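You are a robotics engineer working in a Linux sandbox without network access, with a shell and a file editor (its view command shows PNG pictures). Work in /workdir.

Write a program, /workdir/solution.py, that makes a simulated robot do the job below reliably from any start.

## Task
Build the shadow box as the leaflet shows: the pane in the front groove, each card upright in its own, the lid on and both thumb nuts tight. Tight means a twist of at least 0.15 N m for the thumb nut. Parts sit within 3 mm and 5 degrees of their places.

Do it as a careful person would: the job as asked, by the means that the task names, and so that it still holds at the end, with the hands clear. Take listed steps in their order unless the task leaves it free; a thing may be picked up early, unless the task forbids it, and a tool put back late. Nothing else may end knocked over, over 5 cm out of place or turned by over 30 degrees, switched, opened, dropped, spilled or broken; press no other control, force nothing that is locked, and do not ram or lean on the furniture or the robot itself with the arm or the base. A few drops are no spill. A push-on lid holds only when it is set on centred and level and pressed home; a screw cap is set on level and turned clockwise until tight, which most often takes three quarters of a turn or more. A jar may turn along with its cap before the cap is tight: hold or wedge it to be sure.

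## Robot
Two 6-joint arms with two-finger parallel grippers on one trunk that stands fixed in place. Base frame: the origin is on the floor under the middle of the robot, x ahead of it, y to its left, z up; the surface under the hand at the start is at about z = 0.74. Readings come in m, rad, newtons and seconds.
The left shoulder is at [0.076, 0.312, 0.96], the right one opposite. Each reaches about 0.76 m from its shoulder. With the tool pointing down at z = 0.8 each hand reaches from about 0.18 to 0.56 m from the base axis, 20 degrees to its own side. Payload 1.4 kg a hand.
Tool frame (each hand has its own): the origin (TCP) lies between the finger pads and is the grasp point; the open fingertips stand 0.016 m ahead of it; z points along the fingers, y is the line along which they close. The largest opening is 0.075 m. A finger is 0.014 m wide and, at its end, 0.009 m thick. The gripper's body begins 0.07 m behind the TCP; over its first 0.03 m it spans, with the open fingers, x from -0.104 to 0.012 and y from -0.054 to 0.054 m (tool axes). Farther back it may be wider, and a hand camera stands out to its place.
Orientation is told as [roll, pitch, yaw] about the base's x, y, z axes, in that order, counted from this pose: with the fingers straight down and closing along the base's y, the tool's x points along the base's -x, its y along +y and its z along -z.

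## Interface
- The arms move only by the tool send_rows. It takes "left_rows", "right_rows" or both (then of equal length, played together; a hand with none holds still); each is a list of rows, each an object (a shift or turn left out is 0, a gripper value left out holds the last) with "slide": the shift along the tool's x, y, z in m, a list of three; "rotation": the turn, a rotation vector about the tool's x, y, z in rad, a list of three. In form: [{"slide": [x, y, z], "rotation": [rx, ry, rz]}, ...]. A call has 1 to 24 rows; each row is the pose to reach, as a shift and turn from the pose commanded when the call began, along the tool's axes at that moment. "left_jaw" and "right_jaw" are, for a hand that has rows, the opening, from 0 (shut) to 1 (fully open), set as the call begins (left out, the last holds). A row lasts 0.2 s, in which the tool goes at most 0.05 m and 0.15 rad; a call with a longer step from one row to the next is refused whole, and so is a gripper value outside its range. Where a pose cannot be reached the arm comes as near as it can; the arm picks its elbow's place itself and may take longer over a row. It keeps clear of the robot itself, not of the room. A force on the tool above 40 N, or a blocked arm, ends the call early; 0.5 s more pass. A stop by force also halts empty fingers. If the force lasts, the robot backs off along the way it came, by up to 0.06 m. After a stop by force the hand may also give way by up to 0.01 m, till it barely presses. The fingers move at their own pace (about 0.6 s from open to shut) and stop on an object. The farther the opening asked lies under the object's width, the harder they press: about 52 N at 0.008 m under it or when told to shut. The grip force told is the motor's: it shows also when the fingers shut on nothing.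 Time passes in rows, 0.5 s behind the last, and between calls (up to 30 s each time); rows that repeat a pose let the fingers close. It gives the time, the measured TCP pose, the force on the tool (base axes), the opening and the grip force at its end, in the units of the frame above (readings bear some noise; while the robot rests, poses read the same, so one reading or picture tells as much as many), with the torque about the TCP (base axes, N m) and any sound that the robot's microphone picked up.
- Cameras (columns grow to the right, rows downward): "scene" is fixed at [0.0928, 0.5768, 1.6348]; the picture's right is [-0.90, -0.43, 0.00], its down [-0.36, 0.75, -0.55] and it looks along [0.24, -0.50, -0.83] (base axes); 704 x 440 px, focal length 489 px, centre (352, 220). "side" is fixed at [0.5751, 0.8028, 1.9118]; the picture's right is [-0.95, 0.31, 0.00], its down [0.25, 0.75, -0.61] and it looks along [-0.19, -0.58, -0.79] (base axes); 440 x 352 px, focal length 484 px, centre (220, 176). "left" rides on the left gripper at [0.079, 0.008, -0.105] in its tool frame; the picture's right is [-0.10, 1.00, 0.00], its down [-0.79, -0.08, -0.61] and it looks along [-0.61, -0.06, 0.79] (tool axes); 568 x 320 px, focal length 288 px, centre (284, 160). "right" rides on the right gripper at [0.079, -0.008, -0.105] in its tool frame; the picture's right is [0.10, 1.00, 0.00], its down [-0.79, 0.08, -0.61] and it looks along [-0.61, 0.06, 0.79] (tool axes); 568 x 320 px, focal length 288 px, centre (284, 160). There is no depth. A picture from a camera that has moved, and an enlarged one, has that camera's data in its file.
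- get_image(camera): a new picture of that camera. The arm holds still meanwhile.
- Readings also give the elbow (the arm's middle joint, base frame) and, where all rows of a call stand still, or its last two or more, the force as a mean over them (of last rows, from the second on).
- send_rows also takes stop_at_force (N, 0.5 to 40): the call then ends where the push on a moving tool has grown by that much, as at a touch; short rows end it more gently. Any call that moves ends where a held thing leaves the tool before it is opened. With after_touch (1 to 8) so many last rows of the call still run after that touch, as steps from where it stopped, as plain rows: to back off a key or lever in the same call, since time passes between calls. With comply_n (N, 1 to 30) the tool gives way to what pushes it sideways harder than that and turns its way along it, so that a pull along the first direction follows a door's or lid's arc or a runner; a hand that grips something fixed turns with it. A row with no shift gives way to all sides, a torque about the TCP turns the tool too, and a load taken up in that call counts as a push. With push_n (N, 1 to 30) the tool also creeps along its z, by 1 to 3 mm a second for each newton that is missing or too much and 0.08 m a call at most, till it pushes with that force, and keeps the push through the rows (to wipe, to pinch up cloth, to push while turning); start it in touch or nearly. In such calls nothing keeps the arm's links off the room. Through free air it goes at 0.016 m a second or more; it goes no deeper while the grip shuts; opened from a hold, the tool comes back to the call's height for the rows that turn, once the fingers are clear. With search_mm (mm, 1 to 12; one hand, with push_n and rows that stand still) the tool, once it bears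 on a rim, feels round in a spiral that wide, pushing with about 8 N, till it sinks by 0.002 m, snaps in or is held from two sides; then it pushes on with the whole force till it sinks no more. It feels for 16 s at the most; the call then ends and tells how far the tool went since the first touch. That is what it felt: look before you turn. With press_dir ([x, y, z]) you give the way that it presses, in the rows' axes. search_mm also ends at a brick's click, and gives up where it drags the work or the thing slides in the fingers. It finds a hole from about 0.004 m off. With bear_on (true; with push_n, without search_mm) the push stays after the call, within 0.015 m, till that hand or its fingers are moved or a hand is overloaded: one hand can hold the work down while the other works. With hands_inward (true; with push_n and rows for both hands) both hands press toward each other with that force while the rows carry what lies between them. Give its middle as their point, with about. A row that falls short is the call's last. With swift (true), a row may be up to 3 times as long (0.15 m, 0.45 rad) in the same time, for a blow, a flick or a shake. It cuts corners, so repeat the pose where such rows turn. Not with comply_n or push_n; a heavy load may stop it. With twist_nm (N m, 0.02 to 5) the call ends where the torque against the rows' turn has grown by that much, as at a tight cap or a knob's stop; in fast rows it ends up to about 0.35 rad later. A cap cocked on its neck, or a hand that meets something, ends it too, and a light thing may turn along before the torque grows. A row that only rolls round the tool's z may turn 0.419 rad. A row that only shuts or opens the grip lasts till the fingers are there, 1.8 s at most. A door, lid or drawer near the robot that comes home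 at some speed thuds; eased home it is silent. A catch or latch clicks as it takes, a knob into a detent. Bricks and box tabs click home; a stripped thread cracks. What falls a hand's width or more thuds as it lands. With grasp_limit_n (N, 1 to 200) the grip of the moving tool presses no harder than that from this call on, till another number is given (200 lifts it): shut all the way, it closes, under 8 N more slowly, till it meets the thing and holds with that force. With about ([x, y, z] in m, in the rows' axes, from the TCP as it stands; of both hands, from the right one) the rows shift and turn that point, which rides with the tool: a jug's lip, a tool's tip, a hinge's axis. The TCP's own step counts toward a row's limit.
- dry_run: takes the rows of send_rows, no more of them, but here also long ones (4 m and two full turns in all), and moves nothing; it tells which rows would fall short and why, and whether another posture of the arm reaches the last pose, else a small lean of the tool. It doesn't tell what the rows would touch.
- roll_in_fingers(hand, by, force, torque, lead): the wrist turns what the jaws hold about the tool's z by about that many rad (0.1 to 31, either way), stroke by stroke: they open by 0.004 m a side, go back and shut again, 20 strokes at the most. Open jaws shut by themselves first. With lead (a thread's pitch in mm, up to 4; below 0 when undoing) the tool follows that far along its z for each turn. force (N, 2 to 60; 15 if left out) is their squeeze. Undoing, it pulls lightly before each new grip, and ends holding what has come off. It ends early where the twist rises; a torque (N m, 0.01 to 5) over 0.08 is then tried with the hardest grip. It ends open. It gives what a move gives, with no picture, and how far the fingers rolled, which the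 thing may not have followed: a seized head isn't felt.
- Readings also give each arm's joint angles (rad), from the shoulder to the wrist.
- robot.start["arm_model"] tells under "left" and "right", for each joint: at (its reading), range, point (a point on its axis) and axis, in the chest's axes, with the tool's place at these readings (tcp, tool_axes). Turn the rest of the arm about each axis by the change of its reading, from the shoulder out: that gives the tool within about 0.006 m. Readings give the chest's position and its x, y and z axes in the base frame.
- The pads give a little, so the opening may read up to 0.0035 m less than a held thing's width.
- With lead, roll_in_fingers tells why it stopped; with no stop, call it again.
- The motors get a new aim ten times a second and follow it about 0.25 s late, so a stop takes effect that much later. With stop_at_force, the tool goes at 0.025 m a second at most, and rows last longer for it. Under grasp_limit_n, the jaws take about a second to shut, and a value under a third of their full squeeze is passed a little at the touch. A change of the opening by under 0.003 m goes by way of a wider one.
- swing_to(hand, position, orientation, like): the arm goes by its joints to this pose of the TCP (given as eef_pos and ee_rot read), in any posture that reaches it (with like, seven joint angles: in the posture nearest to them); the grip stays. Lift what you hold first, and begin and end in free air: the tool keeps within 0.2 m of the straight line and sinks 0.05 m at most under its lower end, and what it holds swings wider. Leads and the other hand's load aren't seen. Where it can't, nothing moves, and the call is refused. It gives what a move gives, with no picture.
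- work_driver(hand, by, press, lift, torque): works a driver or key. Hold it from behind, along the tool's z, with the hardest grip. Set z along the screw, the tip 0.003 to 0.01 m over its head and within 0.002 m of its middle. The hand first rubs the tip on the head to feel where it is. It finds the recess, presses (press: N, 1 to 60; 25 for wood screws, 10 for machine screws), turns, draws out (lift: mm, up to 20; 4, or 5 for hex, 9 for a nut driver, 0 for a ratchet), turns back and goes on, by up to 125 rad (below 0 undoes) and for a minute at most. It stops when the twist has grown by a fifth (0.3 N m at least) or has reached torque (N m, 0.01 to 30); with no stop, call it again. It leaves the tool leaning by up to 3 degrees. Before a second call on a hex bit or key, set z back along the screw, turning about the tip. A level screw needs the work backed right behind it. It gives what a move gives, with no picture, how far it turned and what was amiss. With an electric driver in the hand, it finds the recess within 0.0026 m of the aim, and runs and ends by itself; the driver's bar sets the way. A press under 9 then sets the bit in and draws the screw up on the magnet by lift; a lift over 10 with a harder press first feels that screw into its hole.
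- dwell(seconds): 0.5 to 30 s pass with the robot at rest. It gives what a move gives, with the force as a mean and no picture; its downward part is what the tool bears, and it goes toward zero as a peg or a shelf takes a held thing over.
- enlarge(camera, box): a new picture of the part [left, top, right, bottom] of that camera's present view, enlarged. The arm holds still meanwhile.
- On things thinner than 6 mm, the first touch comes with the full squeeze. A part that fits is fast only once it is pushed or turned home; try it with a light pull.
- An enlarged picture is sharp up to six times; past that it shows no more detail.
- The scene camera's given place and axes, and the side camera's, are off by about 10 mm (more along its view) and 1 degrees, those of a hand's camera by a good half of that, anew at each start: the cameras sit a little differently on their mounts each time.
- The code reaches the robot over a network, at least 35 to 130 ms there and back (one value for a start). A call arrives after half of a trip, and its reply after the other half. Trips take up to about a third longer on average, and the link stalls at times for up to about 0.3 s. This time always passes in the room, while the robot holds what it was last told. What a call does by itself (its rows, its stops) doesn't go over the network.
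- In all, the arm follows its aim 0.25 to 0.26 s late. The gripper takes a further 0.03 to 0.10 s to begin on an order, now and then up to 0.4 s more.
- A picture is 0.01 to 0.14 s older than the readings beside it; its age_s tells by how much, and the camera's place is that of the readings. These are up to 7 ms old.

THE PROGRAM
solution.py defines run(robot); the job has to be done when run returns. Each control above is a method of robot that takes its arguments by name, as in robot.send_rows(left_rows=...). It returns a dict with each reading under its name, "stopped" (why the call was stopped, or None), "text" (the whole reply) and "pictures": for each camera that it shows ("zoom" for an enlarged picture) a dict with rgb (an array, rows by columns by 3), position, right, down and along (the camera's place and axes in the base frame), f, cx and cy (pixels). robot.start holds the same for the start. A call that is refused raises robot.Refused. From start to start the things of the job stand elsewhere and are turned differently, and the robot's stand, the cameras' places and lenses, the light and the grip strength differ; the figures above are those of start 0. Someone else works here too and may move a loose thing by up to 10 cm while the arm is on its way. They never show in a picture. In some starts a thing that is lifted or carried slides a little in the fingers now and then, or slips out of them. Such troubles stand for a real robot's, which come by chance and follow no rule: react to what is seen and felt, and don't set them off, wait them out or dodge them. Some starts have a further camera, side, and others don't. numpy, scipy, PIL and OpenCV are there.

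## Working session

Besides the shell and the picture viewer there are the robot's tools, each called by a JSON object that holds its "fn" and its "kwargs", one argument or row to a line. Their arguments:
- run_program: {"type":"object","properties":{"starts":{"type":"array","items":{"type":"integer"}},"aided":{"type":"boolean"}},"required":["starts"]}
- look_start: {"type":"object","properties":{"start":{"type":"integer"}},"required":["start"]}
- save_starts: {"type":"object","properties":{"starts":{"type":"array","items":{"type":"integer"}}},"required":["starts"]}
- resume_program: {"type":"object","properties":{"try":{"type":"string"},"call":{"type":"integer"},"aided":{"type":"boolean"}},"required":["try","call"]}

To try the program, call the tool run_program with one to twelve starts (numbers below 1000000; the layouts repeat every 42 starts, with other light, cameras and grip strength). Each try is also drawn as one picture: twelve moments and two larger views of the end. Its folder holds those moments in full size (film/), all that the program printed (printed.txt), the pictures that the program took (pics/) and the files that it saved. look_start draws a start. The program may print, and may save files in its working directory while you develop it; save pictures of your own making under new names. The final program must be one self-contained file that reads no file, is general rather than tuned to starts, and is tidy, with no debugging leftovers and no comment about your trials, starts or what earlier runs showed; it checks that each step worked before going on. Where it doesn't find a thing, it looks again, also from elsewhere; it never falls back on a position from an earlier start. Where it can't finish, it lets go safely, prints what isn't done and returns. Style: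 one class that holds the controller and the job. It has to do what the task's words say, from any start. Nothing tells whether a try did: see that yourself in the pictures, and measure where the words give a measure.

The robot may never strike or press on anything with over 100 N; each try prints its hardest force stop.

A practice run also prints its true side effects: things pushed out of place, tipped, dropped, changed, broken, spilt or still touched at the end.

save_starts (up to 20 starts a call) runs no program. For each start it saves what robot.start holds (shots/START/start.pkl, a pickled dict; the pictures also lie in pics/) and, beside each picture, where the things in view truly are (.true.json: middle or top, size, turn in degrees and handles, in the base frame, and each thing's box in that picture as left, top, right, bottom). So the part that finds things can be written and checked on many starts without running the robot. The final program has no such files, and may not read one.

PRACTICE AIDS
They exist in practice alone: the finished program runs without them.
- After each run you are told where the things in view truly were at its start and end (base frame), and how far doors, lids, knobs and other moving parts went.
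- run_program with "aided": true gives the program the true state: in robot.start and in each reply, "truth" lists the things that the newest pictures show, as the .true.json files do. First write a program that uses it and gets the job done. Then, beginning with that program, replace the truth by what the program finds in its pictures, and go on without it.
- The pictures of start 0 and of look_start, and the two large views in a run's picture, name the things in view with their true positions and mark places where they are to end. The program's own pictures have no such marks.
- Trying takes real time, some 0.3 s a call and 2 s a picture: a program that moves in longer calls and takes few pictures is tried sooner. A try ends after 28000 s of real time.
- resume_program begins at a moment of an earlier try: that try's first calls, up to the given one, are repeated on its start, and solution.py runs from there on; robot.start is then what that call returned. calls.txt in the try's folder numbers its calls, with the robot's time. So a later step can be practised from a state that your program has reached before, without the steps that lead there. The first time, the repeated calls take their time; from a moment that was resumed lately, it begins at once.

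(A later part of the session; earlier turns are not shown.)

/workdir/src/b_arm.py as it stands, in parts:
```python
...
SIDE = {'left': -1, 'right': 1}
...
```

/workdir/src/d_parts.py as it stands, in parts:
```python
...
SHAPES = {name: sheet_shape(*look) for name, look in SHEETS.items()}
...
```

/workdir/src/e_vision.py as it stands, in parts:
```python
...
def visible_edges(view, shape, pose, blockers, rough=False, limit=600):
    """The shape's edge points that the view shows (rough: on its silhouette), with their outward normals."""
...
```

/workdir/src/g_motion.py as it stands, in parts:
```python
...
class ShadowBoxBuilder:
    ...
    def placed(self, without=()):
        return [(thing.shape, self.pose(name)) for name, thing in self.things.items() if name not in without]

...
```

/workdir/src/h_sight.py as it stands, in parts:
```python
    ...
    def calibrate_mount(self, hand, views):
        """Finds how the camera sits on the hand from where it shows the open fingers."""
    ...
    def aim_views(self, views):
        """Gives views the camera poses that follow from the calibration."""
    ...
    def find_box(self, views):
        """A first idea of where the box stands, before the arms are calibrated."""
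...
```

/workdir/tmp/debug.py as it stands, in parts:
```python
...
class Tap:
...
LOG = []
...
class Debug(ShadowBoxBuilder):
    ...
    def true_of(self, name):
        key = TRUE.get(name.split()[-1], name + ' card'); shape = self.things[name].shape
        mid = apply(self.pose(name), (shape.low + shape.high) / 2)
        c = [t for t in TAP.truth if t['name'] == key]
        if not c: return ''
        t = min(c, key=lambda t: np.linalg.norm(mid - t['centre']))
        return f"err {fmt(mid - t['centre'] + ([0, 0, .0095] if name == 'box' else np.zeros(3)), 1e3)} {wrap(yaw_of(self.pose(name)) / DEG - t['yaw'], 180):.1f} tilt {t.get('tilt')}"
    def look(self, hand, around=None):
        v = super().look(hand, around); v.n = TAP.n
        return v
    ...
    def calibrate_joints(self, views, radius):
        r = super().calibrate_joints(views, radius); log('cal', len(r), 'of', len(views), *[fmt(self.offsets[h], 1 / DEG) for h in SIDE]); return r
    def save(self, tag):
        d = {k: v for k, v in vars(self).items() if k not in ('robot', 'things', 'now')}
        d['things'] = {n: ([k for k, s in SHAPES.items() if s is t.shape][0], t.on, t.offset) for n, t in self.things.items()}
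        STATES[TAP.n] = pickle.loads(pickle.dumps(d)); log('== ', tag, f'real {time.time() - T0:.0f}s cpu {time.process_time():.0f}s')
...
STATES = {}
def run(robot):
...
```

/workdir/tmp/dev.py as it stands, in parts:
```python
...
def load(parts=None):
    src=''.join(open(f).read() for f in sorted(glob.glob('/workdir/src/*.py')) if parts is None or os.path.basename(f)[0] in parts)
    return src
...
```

```bash
cd /workdir && cat src/h_sight.py tmp/debug.py tmp/main.py
```

```text
    # ------------------------------------------------------------ seeing

    def look(self, hand, around=None):
        """A view from the hand's camera, enlarged to just show the points, if any are given."""
        pose, lens = self.tool(hand) @ self.mount[hand], self.robot.start['pictures'][hand]
        size, scale = np.array(lens['rgb'].shape[1::-1]), 1.0
        if around is not None:
            whole = SimpleNamespace(pose=pose, f=lens['f'], centre=np.array([lens['cx'], lens['cy']]))
            pixels = np.clip(project(whole, around), 0, size)
            scale = max(((np.ptp(pixels, axis=0) + 24) / size).max(), 0.2)
        if scale > 0.85:
            reply = self.robot.get_image(camera=hand)
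        else:
            corner = np.clip((pixels.min(0) + pixels.max(0) - size * scale) / 2, 0, size * (1 - scale))
            reply = self.robot.enlarge(camera=hand, box=np.r_[corner, corner + size * scale].tolist())
        view = make_view(*reply['pictures'].values(), pose, self.gains[hand])
        view.hand, view.motors, view.opening = hand, self.joints(hand) - self.offsets[hand], self.opening(hand)
        view.arms = [self.arm(hand)[2]] + self.arm(hand)[-2:] + self.arm(OTHER[hand])
        view.blockers = view.arms
        return view

    def corners(self, *names):
        return np.vstack([apply(self.pose(name), np.vstack(self.things[name].shape.solids)) for name in names])

    def find(self, name, views, guesses, sigma=UPRIGHT, tries=3, parts=None):
        """The best fit of a thing and its riders to the views, begun at the likeliest of the guesses."""
        known = name in self.things
        parts = parts or self.parts(name)
        for view in views:
            view.blockers = view.arms + self.placed(self.family(name))
        starts = likely_poses(views, parts, guesses, tries) + ([self.pose(name)] if known else [])
        if not starts:
            return SimpleNamespace(pose=guesses[0], share=0.0, count=0)
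        pixel = np.median([np.linalg.norm(starts[0][:3, 3] - view.pose[:3, 3]) / view.f for view in views])
        first = np.clip((20 if sigma is ANY_WAY else 8) * MM / pixel, 6, 24)
        reaches = (*np.geomspace(first, 4, 3 + (first > 12)).round(), 3, 2)
        parts = [part for part in parts if part[0].opaque] or parts
        return max((fit(views, parts, start, sigma, reaches) for start in starts), key=lambda f: f.count * f.share)

    def viewpoints(self, hand, target, opening=WIDEST, also=(), wanted=0.04):
        """Free and reachable poses from which the hand's camera sees the point just past the fingers."""
        bearing, slant, distance, roll = grid(np.arange(0, 360, 15) * DEG, np.arange(12, 63, 10) * DEG,
                                              (0.25, 0.31, 0.38, 0.46), np.arange(-30, 31, 15) * DEG).T
        sight = turn(z=bearing + np.pi / 2) @ turn(x=np.pi - slant)
        cameras = shift(*target) @ sight @ shift(z=-distance) @ turn(z=roll) @ turn(x=-14 * DEG)
        tools = cameras @ inverse(self.mount[hand])
        joints, room = self.reach(hand, tools)
        good = np.flatnonzero((room > 0.1) & (tools[:, 2, 2] < -0.7) & (abs(joints[:, 0] - 0.3) < 1.0))
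        free = self.space(hand, opening, also=also)(joints[good])
        good = good[free >= min(wanted, free.max(initial=0.015))]
        if not len(good):
            raise Stuck(f'the {hand} camera finds no place to look from')
        return SimpleNamespace(tools=tools[good], joints=joints[good], sight=sight[good, :3, 2], distance=distance[good])

    def look_from(self, hand, tool, around=None):
        self.travel(hand, tool, None if self.family(hand) else WIDEST)
        self.play(hand, [self.aim[hand] + self.offsets[hand]])
        return self.look(hand, around)

    def overview(self, hand, shifted=0.0):
        return self.look_from(hand, shift(0.25 + shifted, -0.17 * SIDE[hand], 1.02) @ DOWN @ turn(y=0.1 - 2 * shifted))

    def table_poses(self, step=8 * MM, turns=np.arange(0, 360, 10) * DEG):
        return standing(*grid(np.arange(0.14, 0.66, step), np.arange(-0.54, 0.38, step), turns).T)

    def poses_near(self, pose, radius, step, turns):
        x, y, yaw = grid(*[np.arange(-radius, radius + step / 2, step)] * 2, turns).T
        return shift(x, y) @ pose @ turn(z=yaw)

    # ------------------------------------------------------------ calibration and survey

    def calibrate_mount(self, hand, views):
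        """Finds how the camera sits on the hand from where it shows the open fingers."""
        own = [SimpleNamespace(**{**vars(view), 'pose': self.mount[hand], 'blockers': [(ARM[2][1], SAME)]})
               for view in views if view.hand == hand]
        parts = fingers(own[0].opening)
        start = likely_poses(own, parts, shift(*grid(*[np.arange(-15, 16, 2) * MM] * 3).T), 1)[0]
        found = fit(own, parts, start, [10 * MM] * 3 + [0.15 * DEG] * 3, (14, 9, 6, 4, 4), SAME)
        if found.share < 0.3:
            raise Stuck(f'the {hand} camera does not show the fingers')
        self.mount[hand] = inverse(found.pose) @ self.mount[hand]

    def aim_views(self, views):
        """Gives views the camera poses that follow from the calibration."""
        for view in views:
            joints = view.motors + self.offsets[view.hand]
            view.pose = link_poses(view.hand, joints)[2] @ self.mount[view.hand]
            view.arms = view.arms[3:]
            own = arm_parts(view.hand, joints, view.opening)
            view.arms = [own[2]] + own[-2:] + view.arms

    def calibrate_joints(self, views, radius):
        """Finds each joint's offset, and the box, such that all views agree on where the box stands."""
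        box, corners = self.pose('box'), grid((-0.089, 0.089), (-0.056, 0.056), (0, BOX_TOP * MM))
        guesses = self.poses_near(box, radius, radius / 8, np.arange(-8, 9, 4) * DEG)
        fits = [(view, self.find('box', [view], guesses, ANY_WAY, 2)) for view in views]
        seen = [(view, project(view, apply(found.pose, corners))) for view, found in fits
                if found.share > 0.42 and found.count > 60]
        prior = np.r_[np.tile([0.8, 0.6, 0.6, 1.6, 1.5, 2.5], 2) * DEG, np.tile([0.6 * MM] * 3 + [0.25 * DEG] * 3, 2)]

        def unpack(x):
            offsets, mounts = (x[:24] * prior).reshape(2, 2, 6)
            return (dict(zip(SIDE, offsets)), {hand: self.mount[hand] @ step_pose(m) for hand, m in zip(SIDE, mounts)},
                    box @ standing(x[24] * MM, x[25] * MM, x[26] * DEG, 0))

        def misses(x):
            offsets, mounts, pose = unpack(x)
            errors = []
            for view, pixels in seen:
                camera = link_poses(view.hand, view.motors + offsets[view.hand])[2] @ mounts[view.hand]
                errors.append(project(SimpleNamespace(pose=camera, f=view.f, centre=view.centre),
                                      apply(pose, corners)) - pixels)
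            return np.reshape(errors, (-1, 16))

        x, weights = np.zeros(27), np.ones(len(seen))
        for scale in (8, 4, 2, 1.5):
            x = least_squares(lambda y: np.r_[(misses(y) * weights[:, None]).ravel(), y[:24], y[24:] / 50], x).x
            errors = np.sqrt(np.mean(misses(x) ** 2, axis=1))
            weights = 1 / (1 + (errors / scale) ** 2)
        self.offsets, self.mount, box = unpack(x)
        self.put('box', box)
        self.aim_views(views)
        return [view for (view, _), error in zip(seen, errors) if error < 2]

    def find_box(self, views):
        """A first idea of where the box stands, before the arms are calibrated."""
        parts = [(SHAPES['box'], SAME), (SHAPES['studs'], SAME)]
        best = (0, None)
        for guess in likely_poses(views, parts[:1], self.table_poses(12 * MM, np.arange(0, 360, 15) * DEG), 6):
            near = self.poses_near(guess, 0.04, 8 * MM, np.arange(-10, 11, 5) * DEG)
            fits = [self.find('box', [view], near, ANY_WAY, 1, parts) for view in views]
            found = max(fits, key=lambda f: f.count * f.share ** 2)
            if found.share > 0.45:
                best = max(best, (sum(f.count * f.share ** 2 for f in fits), found.pose), key=lambda pair: pair[0])
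        if best[1] is not None:
            self.put('box', standing(*best[1][:2, 3], yaw_of(best[1])))
            self.put('studs', self.pose('box'), 'box')

    def calibrate(self):
        """Looks at the box from many postures of each arm. Gives the views."""
        views = []
        for shifted in (0.0, 0.06, -0.03):
            views += [self.overview(hand, shifted) for hand in SIDE]
            for hand in SIDE:
                self.calibrate_mount(hand, views)
            self.aim_views(views)
            self.find_box(views)
            if 'box' in self.things:
                break
        else:
            raise Stuck('the box was not found')
        for _ in range(3):
            for hand in SIDE:
                self.rest(OTHER[hand])
                options = self.viewpoints(hand, apply(self.pose('box'), [0, 0, 0.07]))
                features = np.c_[options.joints * [1, 1, 1, 1, 1.5, 0.6], options.sight]
                chosen = spread_out(np.c_[features, 1e-9 * np.arange(len(features))], 6)[1:, -1] * 1e9
                for index in sorted(chosen.round().astype(int), key=lambda k: options.joints[k, 5]):
                    views.append(self.look_from(hand, options.tools[index]))
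            self.calibrate_joints(views, 0.048)
            agreeing = [view.hand for view in self.calibrate_joints(views, 0.008)]
            if min(agreeing.count(hand) for hand in SIDE) >= 4:
                return views
        raise Stuck('the arms could not be calibrated on the box')

    def find_room(self, views):
        """Finds the leaflet, and the wall beyond the mat's right edge."""
        guesses = standing(*grid(np.arange(0.54, 0.8, 0.008), np.arange(-0.35, 0.3, 0.015), np.arange(-105, -74, 3) * DEG).T)
        leaflet = likely_poses(views, [(SHAPES['leaflet'], SAME)], guesses, 1)
        sideways = np.arange(-0.3, -0.8, -0.01)
        strip = grid(np.arange(0.25, 0.56, 0.02), sideways, (TABLE,)).reshape(-1, len(sideways), 3)
        mat, seen = np.zeros(len(sideways)), np.full(len(sideways), 3.0)
        for view in views:
            pixels = project(view, strip)
            sight = in_frame(view, pixels) * (1 - sample(covered(view, view.arms + self.placed()), pixels))
            mat += (likeness(MAT, sample(view.image, pixels)) * sight).sum(0)
            seen += sight.sum(0)
        edge = sideways[np.argmax(np.cumsum(mat / seen - 0.3))]
        self.unseen = [slab((-1, 2), (-2, min(edge - 0.02, -0.44)), (0, 2))]
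        if leaflet:
            self.put('leaflet', leaflet[0])
        else:
            self.unseen.append(slab((0.68, 2), (-2, 2), (0, 1.03)))

    def find_holders(self, views):
        """Finds both holders, and by their colours which sheet stands in which slot."""
        slots = shift(0, np.array(SLOTS) * MM, HOLDER_BASE * MM)
        parts = [(SHAPES['holder'], SAME)] + [(SHAPES['card'], slot) for slot in slots]
        guesses, names = self.table_poses(9 * MM, np.arange(-180, 0, 9) * DEG), ('first holder', 'second holder')
        for name in names:
            self.things.pop(name, None)
        for name in names:
            found = self.find(name, views, guesses, tries=4, parts=parts)
            if found.share < 0.3:
                return False
            self.put(name, found.pose, shape=SHAPES['holder'])
            guesses = guesses[np.linalg.norm(guesses[:, :2, 3] - found.pose[:2, 3], axis=1) > 0.13]
        places = np.concatenate([self.pose(name) @ slots for name in names])
        for view in views:
            view.blockers = view.arms + self.placed(names)
        scores = np.array([colour_score(views, [(SHAPES[name], SAME)], places) for name in SHEETS])
        chosen = linear_sum_assignment(scores, maximize=True)[1]
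        if scores[np.arange(7), chosen[:7]].min() < 0.15:
            return False
        for name, place in zip(SHEETS, chosen):
            self.put(name, places[place], names[place // 4])
        for name in names:
            self.put(name, self.find(name, views, self.pose(name)[None], tries=0).pose)
        return True

    def find_loose(self, name, views):
        """Seeks the lid or a nut all over the table."""
        shape = SHAPES[name.split()[-1]]
        self.things.pop(name, None)
        guesses = self.table_poses(turns=np.arange(0, 180, 9) * DEG) if name == 'lid' else self.table_poses(4 * MM, (0,))
        for other in self.things:
            if self.things[other].shape is shape:
                guesses = guesses[np.linalg.norm(guesses[:, :3, 3] - self.pose(other)[:3, 3], axis=1) > 0.02]
        found = self.find(name, views, guesses, parts=[(shape, SAME)])
        if found.share > 0.4 and found.count > 15:
            self.put(name, found.pose, shape=shape)
        return name in self.things

    def survey(self):
        views = self.calibrate()
        for shifted in (0.06, -0.03, None):
            if 'pane' in self.things or self.find_holders(views):
                if all([name in self.things or self.find_loose(name, views) for name in ('lid', *NUTS)]):
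                    return self.find_room(views)
            if shifted is not None:
                views += [self.overview(hand, shifted) for hand in SIDE]
        raise Stuck('not found: ' + ', '.join(name for name in (*SHEETS, 'lid', *NUTS) if name not in self.things))


# ================= development harness =================
import pickle, time, traceback, os
np.set_printoptions(precision=4, suppress=True, linewidth=170)
TRUE = {'box': 'box frame', 'pane': 'front pane', 'lid': 'frame lid', 'leaflet': 'shadow box leaflet', 'holder': 'card holder', 'nut': 'thumb nut'}
def fmt(a, k=1, d=1): return '[' + ' '.join(f'{x * k:.{d}f}' for x in np.ravel(a)) + ']'
def fstep(a, b):
    s = step_between(a, b); return fmt(s[:3], 1e3) + fmt(s[3:], 1 / DEG)
class Tap:
    def __init__(s, robot):
        s.r, s.start, s.Refused, s.n, s.truth, s.t, s.calls = robot, robot.start, robot.Refused, 0, [], 0, []
    def __getattr__(s, name):
        def call(**kw):
            r = getattr(s.r, name)(**kw); s.n += 1; s.t = r.get('t', s.t)
            if r.get('pictures'): s.truth = r.get('truth', [])
            s.calls.append((s.n, name, {k: (len(v) if k.endswith('rows') else v) for k, v in kw.items()}, {k: v for k, v in r.items() if k != 'pictures'}))
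            if r.get('stopped') or name not in ('send_rows', 'get_image', 'enlarge') or any(w in r['text'] for w in ('out of reach', 'sound', 'heard')) or 'search_mm' in kw:
                log('  !', name, r.get('stopped'), '|', ' '.join(l for l in r['text'].split('\n') if not l.startswith(('left_', 'right_', 't:', 'chest', 'truth')))[:330])
            return r
        return call
LOG = []
def log(*a):
    LOG.append(f'{TAP.n:3d} {TAP.t:5.0f}s ' + ' '.join(str(x) for x in a))
class Debug(ShadowBoxBuilder):
    shots = 0
    def true_of(self, name):
        key = TRUE.get(name.split()[-1], name + ' card'); shape = self.things[name].shape
        mid = apply(self.pose(name), (shape.low + shape.high) / 2)
        c = [t for t in TAP.truth if t['name'] == key]
        if not c: return ''
        t = min(c, key=lambda t: np.linalg.norm(mid - t['centre']))
        return f"err {fmt(mid - t['centre'] + ([0, 0, .0095] if name == 'box' else np.zeros(3)), 1e3)} {wrap(yaw_of(self.pose(name)) / DEG - t['yaw'], 180):.1f} tilt {t.get('tilt')}"
    def look(self, hand, around=None):
        v = super().look(hand, around); v.n = TAP.n
        return v
    def find(self, name, views, guesses, *a, **kw):
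        t = time.process_time(); f = super().find(name, views, guesses, *a, **kw)
        if len(views) <= 2 and not self.unseen[1:2] or len(views) > 2:
            log('  find', name, [v.n for v in views] if len(views) < 4 else len(views), f'share {f.share:.2f} n {f.count:.0f}', fstep(self.pose(name), f.pose) if name in self.things else '', f'{time.process_time() - t:.1f}s')
            parts = kw.get('parts') or self.parts(name)
            for v in views if len(views) <= 2 else (): self.draw(v, [(s, f.pose @ o) for s, o in parts], name)
        return f
    def draw(self, v, items, tag):
        im = cv2.resize(np.clip(v.image, 0, 255).astype(np.uint8)[:, :, ::-1], None, fx=1.5, fy=1.5, interpolation=cv2.INTER_CUBIC)
        for shape, pose in items:
            e = visible_edges(v, shape, pose, v.blockers + items, False, 900)
            for p, o in zip(e.pixels, e.border): cv2.circle(im, tuple(int(round(x * 16)) for x in ((p + .5) * 1.5 - .5)), 12, (0, 255, 0) if o else (255, 0, 255), -1, cv2.LINE_AA, 4)
        cv2.imwrite(f'f{v.n:03d}_{tag.replace(" ", "")}.jpg', im)
    def calibrate_joints(self, views, radius):
        r = super().calibrate_joints(views, radius); log('cal', len(r), 'of', len(views), *[fmt(self.offsets[h], 1 / DEG) for h in SIDE]); return r
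    def save(self, tag):
        d = {k: v for k, v in vars(self).items() if k not in ('robot', 'things', 'now')}
        d['things'] = {n: ([k for k, s in SHAPES.items() if s is t.shape][0], t.on, t.offset) for n, t in self.things.items()}
        STATES[TAP.n] = pickle.loads(pickle.dumps(d)); log('== ', tag, f'real {time.time() - T0:.0f}s cpu {time.process_time():.0f}s')
    def restore(self, d):
        d = dict(d); self.things = {n: SimpleNamespace(shape=SHAPES[k], on=on, offset=o) for n, (k, on, o) in d.pop('things').items()}; vars(self).update(d)
    def survey(self):
        super().survey(); TAP.get_image(camera='scene')
        for n in self.things:
            if self.things[n].on is None: log(n, fmt(self.pose(n)[:3, 3], 1, 3), f'{yaw_of(self.pose(n)) / DEG:.0f}', self.true_of(n), self.family(n)[1:])
        log('wall', self.unseen[0][2][1]); self.save('survey')
STATES = {}
def run(robot):
    global TAP, T0
    TAP = Tap(robot); T0 = time.time()
    try:
        main(Debug(TAP))
    except Exception:
        log(traceback.format_exc()); print(traceback.format_exc()[-600:])
    log(f'end real {time.time() - T0:.0f}s cpu {time.process_time():.0f}s')
    open('log.txt', 'w').write('\n'.join(LOG) + '\n'); pickle.dump((STATES, TAP.calls), open('dump.pkl', 'wb'))
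def main(b):
    b.survey()
```

{"fn": "run_program", "kwargs": {
  "starts": [2,6,9,19],
  "aided": true
}}

```text
start 2: the program ran to its end; ended at 115 s after 50 calls; force stops 0; side effects: none; picture: runs/009_start2/film.png
truly, at the start (base frame, m): box frame middle [0.364, -0.155, 0.808], turned 22.0 degrees; front pane middle [0.457, -0.336, 0.796], turned -81.0 degrees; snow card middle [0.504, 0.058, 0.796], turned -79.0 degrees; fir card middle [0.505, -0.328, 0.796], turned -81.0 degrees; village card middle [0.457, 0.049, 0.796], turned -79.0 degrees; hill card middle [0.552, -0.321, 0.796], turned -81.0 degrees; mountain card middle [0.552, 0.067, 0.796], turned -79.0 degrees; sky card middle [0.6, -0.314, 0.796], turned -81.0 degrees; backing card middle [0.599, 0.075, 0.796], turned -79.0 degrees; frame lid middle [0.34, 0.058, 0.753], turned -100.0 degrees; thumb nut middle [0.336, -0.347, 0.747], turned 162.0 degrees; thumb nut middle [0.358, -0.438, 0.747], turned 98.0 degrees; ribbon reel middle [0.385, 0.405, 0.749], turned -80.0 degrees; red mailer right inner wall middle [0.393, 0.535, 0.741], turned to -0.0 degrees (shut 90.0, open 0.0); red mailer right wall top middle [0.393, 0.565, 0.741], turned to -0.0 degrees (shut 90.0, open 0.0); red mailer right front ear middle [0.315, 0.604, 0.741], turned to -0.0 degrees (shut 90.0, open 0.0)
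truly, at the end (base frame, m): box frame middle [0.364, -0.155, 0.808], turned 22.0 degrees; front pane middle [0.457, -0.336, 0.796], turned -81.0 degrees; snow card middle [0.504, 0.058, 0.796], turned -79.0 degrees; fir card middle [0.505, -0.328, 0.796], turned -81.0 degrees; village card middle [0.457, 0.049, 0.796], turned -79.0 degrees; hill card middle [0.552, -0.321, 0.796], turned -81.0 degrees; mountain card middle [0.552, 0.067, 0.796], turned -79.0 degrees; sky card middle [0.6, -0.314, 0.796], turned -81.0 degrees; backing card middle [0.599, 0.075, 0.796], turned -79.0 degrees; frame lid middle [0.34, 0.058, 0.753], turned -100.0 degrees; thumb nut middle [0.336, -0.347, 0.747], turned 162.0 degrees; thumb nut middle [0.358, -0.438, 0.747], turned 98.0 degrees; ribbon reel middle [0.385, 0.405, 0.749], turned -80.0 degrees; card holder middle [0.528, 0.062, 0.754], turned -79.0 degrees; card holder middle [0.528, -0.325, 0.754], turned -81.0 degrees
truly, parts that move: red mailer right inner wall turns from 90 (shut) to 0 (open) degrees: -0 at the start, -0 to -0 on the way, -0 at the end; red mailer right wall top turns from 90 (shut) to 0 (open) degrees: -0 at the start, -0 to -0 on the way, -0 at the end; red mailer right front ear turns from 90 (shut) to 0 (open) degrees: -0 at the start, -0 to -0 on the way, -0 at the end
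Traceback (most recent call last):
  File "solution.py", line 1047, in run
    main(Debug(TAP))
    ~~~~^^^^^^^^^^^^
  File "solution.py", line 1053, in main
    b.survey()
    ~~~~~~~~^^
  File "solution.py", line 1038, in survey
    super().survey(); TAP.get_image(camera='scene')
    ~~~~~~~~~~~~~~^^
  File "solution.py", line 979, in survey
    raise Stuck('not found: ' + ', '.join(name for name in (*SHEETS, 'lid', *NUTS) if name not in self.things))
<run_path>.Stuck: not found: backing, sky, mountain, hill, village, fir, snow, pane, lid, first nut, second nut

start 6: the program ran to its end; ended at 85 s after 44 calls; force stops 0; side effects: none; picture: runs/009_start6/film.png
truly, at the start (base frame, m): box frame middle [0.373, -0.029, 0.808], turned -172.0 degrees; front pane middle [0.402, -0.25, 0.796], turned -82.0 degrees; snow card middle [0.521, 0.164, 0.796], turned -55.0 degrees; fir card middle [0.449, -0.243, 0.796], turned -82.0 degrees; village card middle [0.482, 0.136, 0.796], turned -55.0 degrees; hill card middle [0.497, -0.237, 0.796], turned -82.0 degrees; mountain card middle [0.561, 0.191, 0.796], turned -55.0 degrees; sky card middle [0.544, -0.23, 0.796], turned -82.0 degrees; backing card middle [0.6, 0.219, 0.796], turned -55.0 degrees; frame lid middle [0.318, 0.153, 0.753], turned -93.0 degrees; thumb nut middle [0.284, -0.171, 0.747], turned 110.0 degrees; thumb nut middle [0.338, -0.199, 0.747], turned 77.0 degrees; ribbon reel middle [0.335, 0.505, 0.749], turned -80.0 degrees; red mailer right inner wall middle [0.343, 0.635, 0.741], turned to -0.0 degrees (shut 90.0, open 0.0); red mailer right wall top middle [0.343, 0.665, 0.741], turned to -0.0 degrees (shut 90.0, open 0.0); red mailer right front ear middle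 [0.265, 0.704, 0.741], turned to -0.0 degrees (shut 90.0, open 0.0)
truly, at the end (base frame, m): box frame middle [0.373, -0.029, 0.808], turned -172.0 degrees; front pane middle [0.402, -0.25, 0.796], turned -82.0 degrees; snow card middle [0.521, 0.164, 0.796], turned -55.0 degrees; fir card middle [0.449, -0.243, 0.796], turned -82.0 degrees; village card middle [0.482, 0.136, 0.796], turned -55.0 degrees; hill card middle [0.497, -0.237, 0.796], turned -82.0 degrees; mountain card middle [0.561, 0.191, 0.796], turned -55.0 degrees; sky card middle [0.544, -0.23, 0.796], turned -82.0 degrees; backing card middle [0.6, 0.219, 0.796], turned -55.0 degrees; frame lid middle [0.318, 0.153, 0.753], turned -93.0 degrees; thumb nut middle [0.284, -0.171, 0.747], turned 110.0 degrees; thumb nut middle [0.338, -0.199, 0.747], turned 77.0 degrees; card holder middle [0.473, -0.24, 0.754], turned -82.0 degrees; card holder middle [0.541, 0.177, 0.754], turned -55.0 degrees; ribbon reel middle [0.335, 0.505, 0.749], turned -80.0 degrees; shadow box leaflet middle [0.695, -0.157, 0.873], turned -89.0 degrees
truly, parts that move: red mailer right inner wall turns from 90 (shut) to 0 (open) degrees: -0 at the start, -0 to -0 on the way, -0 at the end; red mailer right wall top turns from 90 (shut) to 0 (open) degrees: -0 at the start, -0 to -0 on the way, -0 at the end; red mailer right front ear turns from 90 (shut) to 0 (open) degrees: -0 at the start, -0 to -0 on the way, -0 at the end
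808, in overview
    return self.look_from(hand, shift(0.25 + shifted, -0.17 * SIDE[hand], 1.02) @ DOWN @ turn(y=0.1 - 2 * shifted))
           ~~~~~~~~~~~~~~^^^^^^^^^^^^^^^^^^^^^^^^^^^^^^^^^^^^^^^^^^^^^^^^^^^^^^^^^^^^^^^^^^^^^^^^^^^^^^^^^^^^^^^^^^
  File "solution.py", line 803, in look_from
    self.travel(hand, tool, None if self.family(hand) else WIDEST)
    ~~~~~~~~~~~^^^^^^^^^^^^^^^^^^^^^^^^^^^^^^^^^^^^^^^^^^^^^^^^^^^
  File "solution.py", line 725, in travel
    raise Stuck(f'the {hand} arm cannot reach where it has to go')
<run_path>.Stuck: the left arm cannot reach where it has to go

start 9: the program ran to its end; ended at 84 s after 44 calls; force stops 0; side effects: none; picture: runs/009_start9/film.png
truly, at the start (base frame, m): box frame middle [0.363, -0.102, 0.808], turned 6.0 degrees; front pane middle [0.436, -0.293, 0.796], turned -113.0 degrees; snow card middle [0.502, 0.087, 0.796], turned -62.0 degrees; fir card middle [0.48, -0.312, 0.796], turned -113.0 degrees; village card middle [0.459, 0.064, 0.796], turned -62.0 degrees; hill card middle [0.525, -0.33, 0.796], turned -113.0 degrees; mountain card middle [0.544, 0.109, 0.796], turned -62.0 degrees; sky card middle [0.569, -0.349, 0.796], turned -113.0 degrees; backing card middle [0.586, 0.132, 0.796], turned -62.0 degrees; frame lid middle [0.339, 0.139, 0.753], turned 91.0 degrees; thumb nut middle [0.344, -0.25, 0.747], turned 107.0 degrees; thumb nut middle [0.289, -0.243, 0.747], turned -73.0 degrees; ribbon reel middle [0.385, 0.505, 0.749], turned -80.0 degrees; red mailer right inner wall middle [0.393, 0.635, 0.741], turned to -0.0 degrees (shut 90.0, open 0.0); red mailer right wall top middle [0.393, 0.665, 0.741], turned to -0.0 degrees (shut 90.0, open 0.0);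 card holder middle [0.502, -0.321, 0.754], turned -113.0 degrees
truly, at the end (base frame, m): box frame middle [0.363, -0.102, 0.808], turned 6.0 degrees; front pane middle [0.436, -0.293, 0.796], turned -113.0 degrees; snow card middle [0.502, 0.087, 0.796], turned -62.0 degrees; fir card middle [0.48, -0.312, 0.796], turned -113.0 degrees; village card middle [0.459, 0.064, 0.796], turned -62.0 degrees; hill card middle [0.525, -0.33, 0.796], turned -113.0 degrees; mountain card middle [0.544, 0.109, 0.796], turned -62.0 degrees; sky card middle [0.569, -0.349, 0.796], turned -113.0 degrees; backing card middle [0.586, 0.132, 0.796], turned -62.0 degrees; frame lid middle [0.339, 0.139, 0.753], turned 91.0 degrees; thumb nut middle [0.344, -0.25, 0.747], turned 107.0 degrees; thumb nut middle [0.289, -0.243, 0.747], turned -73.0 degrees; card holder middle [0.523, 0.098, 0.754], turned -62.0 degrees; card holder middle [0.502, -0.321, 0.754], turned -113.0 degrees; ribbon reel middle [0.385, 0.505, 0.749], turned -80.0 degrees
truly, parts that move: red mailer right inner wall turns from 90 (shut) to 0 (open) degrees: -0 at the start, -0 to -0 on the way, -0 at the end; red mailer right wall top turns from 90 (shut) to 0 (open) degrees: -0 at the start, -0 to -0 on the way, -0 at the end
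808, in overview
    return self.look_from(hand, shift(0.25 + shifted, -0.17 * SIDE[hand], 1.02) @ DOWN @ turn(y=0.1 - 2 * shifted))
           ~~~~~~~~~~~~~~^^^^^^^^^^^^^^^^^^^^^^^^^^^^^^^^^^^^^^^^^^^^^^^^^^^^^^^^^^^^^^^^^^^^^^^^^^^^^^^^^^^^^^^^^^
  File "solution.py", line 803, in look_from
    self.travel(hand, tool, None if self.family(hand) else WIDEST)
    ~~~~~~~~~~~^^^^^^^^^^^^^^^^^^^^^^^^^^^^^^^^^^^^^^^^^^^^^^^^^^^
  File "solution.py", line 725, in travel
    raise Stuck(f'the {hand} arm cannot reach where it has to go')
<run_path>.Stuck: the left arm cannot reach where it has to go

start 19: the program ran to its end; ended at 116 s after 48 calls; force stops 0; side effects: none; picture: runs/009_start19/film.png
truly, at the start (base frame, m): box frame middle [0.326, -0.064, 0.808], turned 90.0 degrees; front pane middle [0.443, -0.244, 0.796], turned -99.0 degrees; snow card middle [0.503, 0.139, 0.796], turned -97.0 degrees; fir card middle [0.491, -0.251, 0.796], turned -99.0 degrees; village card middle [0.455, 0.145, 0.796], turned -97.0 degrees; hill card middle [0.538, -0.259, 0.796], turned -99.0 degrees; mountain card middle [0.55, 0.133, 0.796], turned -97.0 degrees; sky card middle [0.585, -0.267, 0.796], turned -99.0 degrees; backing card middle [0.598, 0.128, 0.796], turned -97.0 degrees; frame lid middle [0.32, 0.207, 0.753], turned -95.0 degrees; thumb nut middle [0.349, -0.209, 0.747], turned 47.0 degrees; thumb nut middle [0.329, -0.299, 0.747], turned 85.0 degrees; ribbon reel middle [0.335, 0.505, 0.749], turned -80.0 degrees; card holder middle [0.514, -0.255, 0.754], turned -99.0 degrees; red mailer right inner wall middle [0.343, 0.635, 0.741], turned to -0.0 degrees (shut 90.0, open 0.0); red mailer right wall top middle [0.343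, 0.665, 0.741], turned to -0.0 degrees (shut 90.0, open 0.0)
truly, at the end (base frame, m): box frame middle [0.326, -0.064, 0.808], turned 90.0 degrees; front pane middle [0.443, -0.244, 0.796], turned -99.0 degrees; snow card middle [0.503, 0.139, 0.796], turned -97.0 degrees; fir card middle [0.491, -0.251, 0.796], turned -99.0 degrees; village card middle [0.455, 0.145, 0.796], turned -97.0 degrees; hill card middle [0.538, -0.259, 0.796], turned -99.0 degrees; mountain card middle [0.55, 0.133, 0.796], turned -97.0 degrees; sky card middle [0.585, -0.267, 0.796], turned -99.0 degrees; backing card middle [0.598, 0.128, 0.796], turned -97.0 degrees; frame lid middle [0.32, 0.207, 0.753], turned -95.0 degrees; thumb nut middle [0.349, -0.209, 0.747], turned 47.0 degrees; thumb nut middle [0.329, -0.299, 0.747], turned 85.0 degrees; card holder middle [0.514, -0.255, 0.754], turned -99.0 degrees; card holder middle [0.527, 0.136, 0.754], turned -97.0 degrees; ribbon reel middle [0.335, 0.505, 0.749], turned -80.0 degrees
truly, parts that move: red mailer right inner wall turns from 90 (shut) to 0 (open) degrees: -0 at the start, -0 to -0 on the way, -0 at the end; red mailer right wall top turns from 90 (shut) to 0 (open) degrees: -0 at the start, -0 to -0 on the way, -0 at the end
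08, in overview
    return self.look_from(hand, shift(0.25 + shifted, -0.17 * SIDE[hand], 1.02) @ DOWN @ turn(y=0.1 - 2 * shifted))
           ~~~~~~~~~~~~~~^^^^^^^^^^^^^^^^^^^^^^^^^^^^^^^^^^^^^^^^^^^^^^^^^^^^^^^^^^^^^^^^^^^^^^^^^^^^^^^^^^^^^^^^^^
  File "solution.py", line 803, in look_from
    self.travel(hand, tool, None if self.family(hand) else WIDEST)
    ~~~~~~~~~~~^^^^^^^^^^^^^^^^^^^^^^^^^^^^^^^^^^^^^^^^^^^^^^^^^^^
  File "solution.py", line 725, in travel
    raise Stuck(f'the {hand} arm cannot reach where it has to go')
<run_path>.Stuck: the right arm cannot reach where it has to go
```

```bash
cd /workdir && for s in 2 6 9 19; do echo == $s; grep -v '^  File\|^    ' runs/009_start$s/log.txt | cut -c1-220; done; ls runs/009_start6 runs/009_start6/pics | head -60
```

```text
== 2
 33    43s   ! send_rows None | right hand out of reach, approached as far as the arm can: row 7 (row 7: the arm would meet the robot's body; short by 0.008 m and 0.087 rad) right joints allow a turn about the tool's z o
 36    45s   ! send_rows None | right hand out of reach, approached as far as the arm can: row 1 (row 1: the arm would meet the robot's body; short by 0.01 m and 0.087 rad) right joints allow a turn about the tool's z of
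 38    46s cal 11 of 12 [-0.9 0.5 0.4 1.0 -1.0 -0.5] [-0.5 0.2 0.5 -0.5 -0.0 1.5]
 38    46s cal 12 of 12 [-0.9 0.6 0.4 1.0 -0.9 -0.4] [-0.4 0.2 0.6 -0.5 -0.1 1.4]
 38    46s   find first holder 12 share 0.30 n 4135  37.8s
 38    46s   find second holder 12 share 0.29 n 3126  30.2s
 44    81s   find first holder 14 share 0.30 n 4748  36.3s
 44    81s   find second holder 14 share 0.29 n 3745  33.5s
 50   115s   find first holder 16 share 0.29 n 5106  40.6s
 50   115s Traceback (most recent call last):
<run_path>.Stuck: not found: backing, sky, mountain, hill, village, fir, snow, pane, lid, first nut, second nut

 50   115s end real 399s cpu 208s
== 6
 17    25s   ! send_rows None | left hand out of reach, approached as far as the arm can: row 10 (row 10: the arm would meet the robot's body; short by 0.009 m and 0.07 rad) left joints allow a turn about the tool's z of
 20    27s   ! send_rows None | left hand out of reach, approached as far as the arm can: row 1 (row 1: the arm would meet the robot's body; short by 0.006 m and 0.07 rad) left joints allow a turn about the tool's z of: 
 38    49s cal 12 of 12 [-1.2 0.2 0.7 -1.7 -2.0 3.7] [-1.0 0.8 0.5 -1.5 1.1 -3.8]
 38    49s cal 12 of 12 [-1.3 0.3 0.8 -1.7 -2.1 3.6] [-0.8 0.9 0.5 -1.7 1.2 -3.8]
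 38    49s   find first holder 12 share 0.25 n 2836  35.3s
 44    84s   find first holder 14 share 0.25 n 3782  39.9s
 44    84s Traceback (most recent call last):
<run_path>.Stuck: the left arm cannot reach where it has to go

 44    84s end real 274s cpu 104s
== 9
 38    49s cal 12 of 12 [-0.2 0.3 0.5 -1.9 -1.9 0.9] [-2.0 -0.1 0.6 0.1 -1.0 -2.4]
 38    49s cal 12 of 12 [-0.1 0.4 0.4 -2.0 -1.9 0.9] [-2.1 -0.1 0.6 0.1 -1.0 -2.4]
 38    49s   find first holder 12 share 0.24 n 2784  37.3s
 44    84s   find first holder 14 share 0.24 n 3140  36.6s
 44    84s Traceback (most recent call last):
<run_path>.Stuck: the left arm cannot reach where it has to go

 44    84s end real 273s cpu 104s
== 19
 39    50s cal 10 of 12 [-1.7 0.5 0.1 2.9 1.3 -2.4] [0.9 0.6 -0.3 -1.0 0.0 0.7]
 39    50s cal 12 of 12 [-1.6 0.6 0.1 2.8 1.5 -2.0] [0.9 0.5 -0.0 -1.2 0.0 0.4]
 39    50s   find first holder 12 share 0.27 n 2610  33.8s
 45    84s   find first holder 14 share 0.25 n 3189  35.7s
 48   116s Traceback (most recent call last):
<run_path>.Stuck: the right arm cannot reach where it has to go

 48   116s end real 287s cpu 99s
runs/009_start6:
calls.txt
dump.pkl
film
film.png
log.txt
pics
printed.txt
solution.py

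runs/009_start6/pics:
000_left.json
000_left.png
000_right.json
000_right.png
000_scene.json
000_scene.png
000_side.json
000_side.png
003_left.json
003_left.png
007_right.json
007_right.png
012_left.json
012_left.png
015_left.json
015_left.png
019_left.json
019_left.png
022_left.json
022_left.png
026_left.json
026_left.png
031_right.json
031_right.png
034_right.json
034_right.png
038_right.json
038_right.png
041_right.json
041_right.png
045_right.json
045_right.png
049_left.json
049_left.png
052_right.json
052_right.png
```

View /workdir/runs/009_start6/film.png

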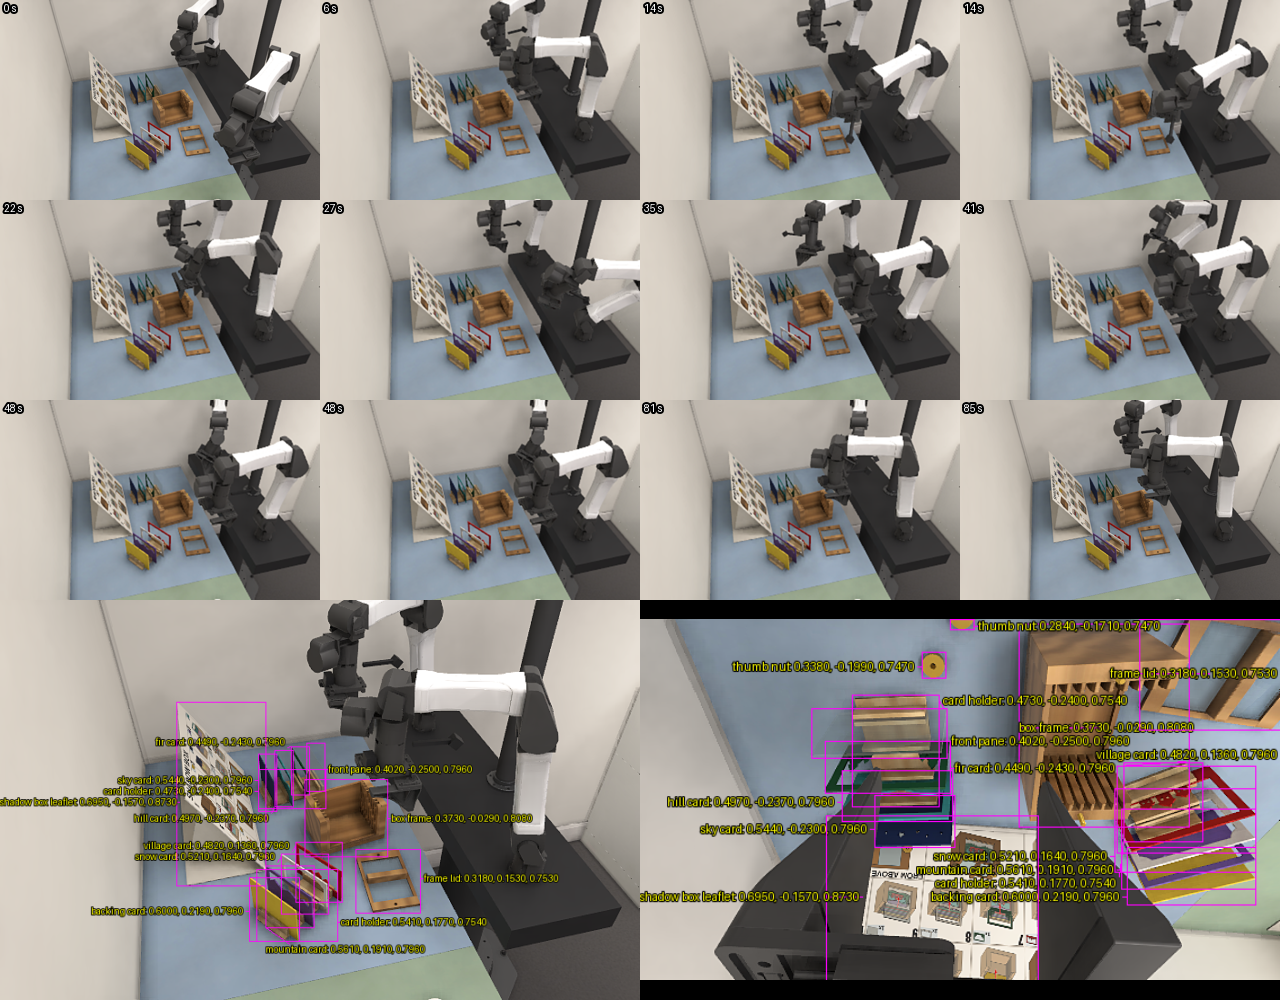

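```bash
cd /workdir && cat > tmp/off.py <<'EOF'
"""offline: rebuild builder + views from a run folder"""
import sys, glob, json, pickle, os, time
import numpy as np, cv2
from PIL import Image
src = ''.join(open(f).read() for f in sorted(glob.glob('/workdir/src/*.py'))) + open('/workdir/tmp/debug.py').read()
open('/workdir/tmp/_built.py', 'w').write(src)
exec(compile(src, '/workdir/tmp/_built.py', 'exec'))
def loadpic(path):
    d = json.load(open(path[:-4] + '.json')); d['rgb'] = np.array(Image.open(path).convert('RGB')); return d
class Replay:
    Refused = Exception
    def __init__(s, run):
        s.run = run
        s.states, s.calls = pickle.load(open(run + '/dump.pkl', 'rb'))[:2]
        n = int(run.split('start')[-1])
        pics = sorted(glob.glob(run + '/pics/*.png'))
        s.pics = [p for p in pics if not os.path.basename(p).startswith('000_')]
        if os.path.exists(run + '/start.pkl'): s.start = pickle.load(open(run + '/start.pkl', 'rb'))
        else: s.start = pickle.load(open(f'/workdir/shots/{n}/start.pkl', 'rb'))
        s.shots = [c for c in s.calls if c[1] in ('get_image', 'enlarge')]
        s.pic_of = {c[0]: p for c, p in zip(s.shots, s.pics)}
        s.at = None
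    def get_image(s, **kw):
        c = s.at; return {**c[3], 'pictures': {'x': loadpic(s.pic_of[c[0]])}}
    enlarge = get_image
def builder(run):
    global TAP, T0
    r = Replay(run); TAP = Tap(r); T0 = time.time(); b = Debug(TAP); b.replay = r
    return b
def view_at(b, n):
    r = b.replay; c = [c for c in r.shots if c[0] == n][0]; r.at = c; b.now = c[3]; TAP.n = n - 1
    return b.look(c[2]['camera'])
def all_views(b, upto=10 ** 9):
    return [view_at(b, c[0]) for c in b.replay.shots if c[2]['camera'] in SIDE and c[0] <= upto]
def overlay(v, items, k=1.5):
    im = cv2.resize(np.clip(v.image, 0, 255).astype(np.uint8)[:, :, ::-1], None, fx=k, fy=k, interpolation=cv2.INTER_CUBIC)
    for shape, pose in items:
        e = visible_edges(v, shape, pose, v.arms + items, False, 900)
        for p, o in zip(e.pixels, e.border): cv2.circle(im, tuple(int(round(x * 16)) for x in ((p + .5) * k - .5)), 12, (0, 255, 0) if o else (255, 0, 255), -1, cv2.LINE_AA, 4)
    return im
def sheet(ims, cols, path='/workdir/tmp/a.png'):
    h, w = ims[0].shape[:2]; ims = [cv2.resize(i, (w, h)) for i in ims]
    ims = ims + [np.zeros_like(ims[0])] * (-len(ims) % cols)
    cv2.imwrite(path, np.vstack([np.hstack(ims[i:i + cols]) for i in range(0, len(ims), cols)]))
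def flush():
    print('\n'.join(LOG)); LOG.clear()
EOF
cat > tmp/o1.py <<'EOF'
exec(open('/workdir/tmp/off.py').read())
os.chdir('/tmp')
for s in (2,6,9,19):
    b = builder(f'/workdir/runs/009_start{s}')
    views = all_views(b)[:12]
    t=time.process_time()
    for h in SIDE: b.calibrate_mount(h, views[:2])
    b.aim_views(views); print('mount', time.process_time()-t); t=time.process_time()
    b.find_box(views[:2]); print('box', time.process_time()-t); t=time.process_time()
    b.calibrate_joints(views, .048); b.calibrate_joints(views, .008); print('cal', time.process_time()-t)
    b.save('cal'); pickle.dump(list(STATES.values())[-1], open(f'/workdir/tmp/cal{s}.pkl','wb')) if False else None
    d = {k: v for k, v in vars(b).items() if k not in ('robot', 'things', 'now', 'replay')}
    d['things'] = {n: ([k for k, s_ in SHAPES.items() if s_ is t.shape][0], t.on, t.offset) for n, t in b.things.items()}
    pickle.dump(d, open(f'/workdir/tmp/cal{s}.pkl','wb'))
    TAP.truth = [t for c in b.replay.shots for t in c[3].get('truth', [])]
    print(b.true_of('box'))
    if s == 6: sheet([overlay(v, b.placed(), 1) for v in views], 3)
    flush()
EOF
sed -i "s/if k not in ('robot', 'things', 'now')}/if k not in ('robot', 'things', 'now', 'replay')}/" tmp/debug.py; python tmp/o1.py
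```

```text
Traceback (most recent call last):
  File "/workdir/tmp/o1.py", line 5, in <module>
    views = all_views(b)[:12]
            ~~~~~~~~~^^^
  File "<string>", line 34, in all_views
  File "<string>", line 32, in view_at
  File "/workdir/tmp/_built.py", line 1014, in look
    v = super().look(hand, around); v.n = TAP.n
  File "/workdir/tmp/_built.py", line 752, in look
    pose, lens = self.tool(hand) @ self.mount[hand], self.robot.start['pictures'][hand]
                 ~~~~~~~~~^^^^^^
  File "/workdir/tmp/_built.py", line 652, in tool
    return link_poses(hand, self.joints(hand))[2]
                            ~~~~~~~~~~~^^^^^^
  File "/workdir/tmp/_built.py", line 649, in joints
    return np.delete(self.now[hand + '_joint angles'], 2) + self.offsets[hand]
                     ~~~~~~~~^^^^^^^^^^^^^^^^^^^^^^^^
KeyError: 'left_joint angles'
```

```bash
cd /workdir && python - <<'EOF'
import re
s=open('tmp/off.py').read()
s=s.replace("b.now = c[3];","b.now = ([r.start] + [x[3] for x in r.calls if x[0] < n and 'left_joint angles' in x[3]])[-1];")
open('tmp/off.py','w').write(s)
EOF
python tmp/o1.py
```

```text
mount 0.2693441489999999
box 2.2579714410000005
cal 20.963539741
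err [-0.8 1.0 -0.0] 1.5 tilt 0
 50     0s cal 11 of 12 [-0.9 0.5 0.4 1.0 -1.0 -0.5] [-0.5 0.2 0.5 -0.5 -0.0 1.5]
 50     0s cal 12 of 12 [-0.9 0.6 0.4 1.0 -0.9 -0.4] [-0.4 0.2 0.6 -0.5 -0.1 1.4]
 50     0s ==  cal real 24s cpu 25s
mount 0.3095412660000001
box 2.7558437669999982
cal 19.850851956
err [7.5 -3.3 -0.0] 0.4 tilt 0
 44     0s cal 12 of 12 [-1.2 0.2 0.7 -1.7 -2.0 3.7] [-1.0 0.8 0.5 -1.5 1.1 -3.8]
 44     0s cal 12 of 12 [-1.3 0.3 0.8 -1.7 -2.1 3.6] [-0.8 0.9 0.5 -1.7 1.2 -3.8]
 44     0s ==  cal real 23s cpu 49s
mount 0.3543037100000035
box 2.6484456969999997
cal 22.820226801000004
err [2.7 -6.3 -0.0] -0.8 tilt 0
 44     0s cal 12 of 12 [-0.2 0.3 0.5 -1.9 -1.9 0.9] [-2.0 -0.1 0.6 0.1 -1.0 -2.4]
 44     0s cal 12 of 12 [-0.1 0.4 0.4 -2.0 -1.9 0.9] [-2.1 -0.1 0.6 0.1 -1.0 -2.4]
 44     0s ==  cal real 26s cpu 75s
mount 0.39495158100000083
box 3.3388035480000013
cal 20.599058557999996
err [-0.7 8.2 -0.0] 1.6 tilt 0
 48     0s cal 10 of 12 [-1.7 0.5 0.1 2.9 1.3 -2.4] [0.9 0.6 -0.3 -0.9 0.0 0.7]
 48     0s cal 12 of 12 [-1.6 0.6 0.1 2.8 1.5 -2.0] [0.9 0.5 -0.0 -1.2 0.0 0.4]
 48     0s ==  cal real 25s cpu 100s
```

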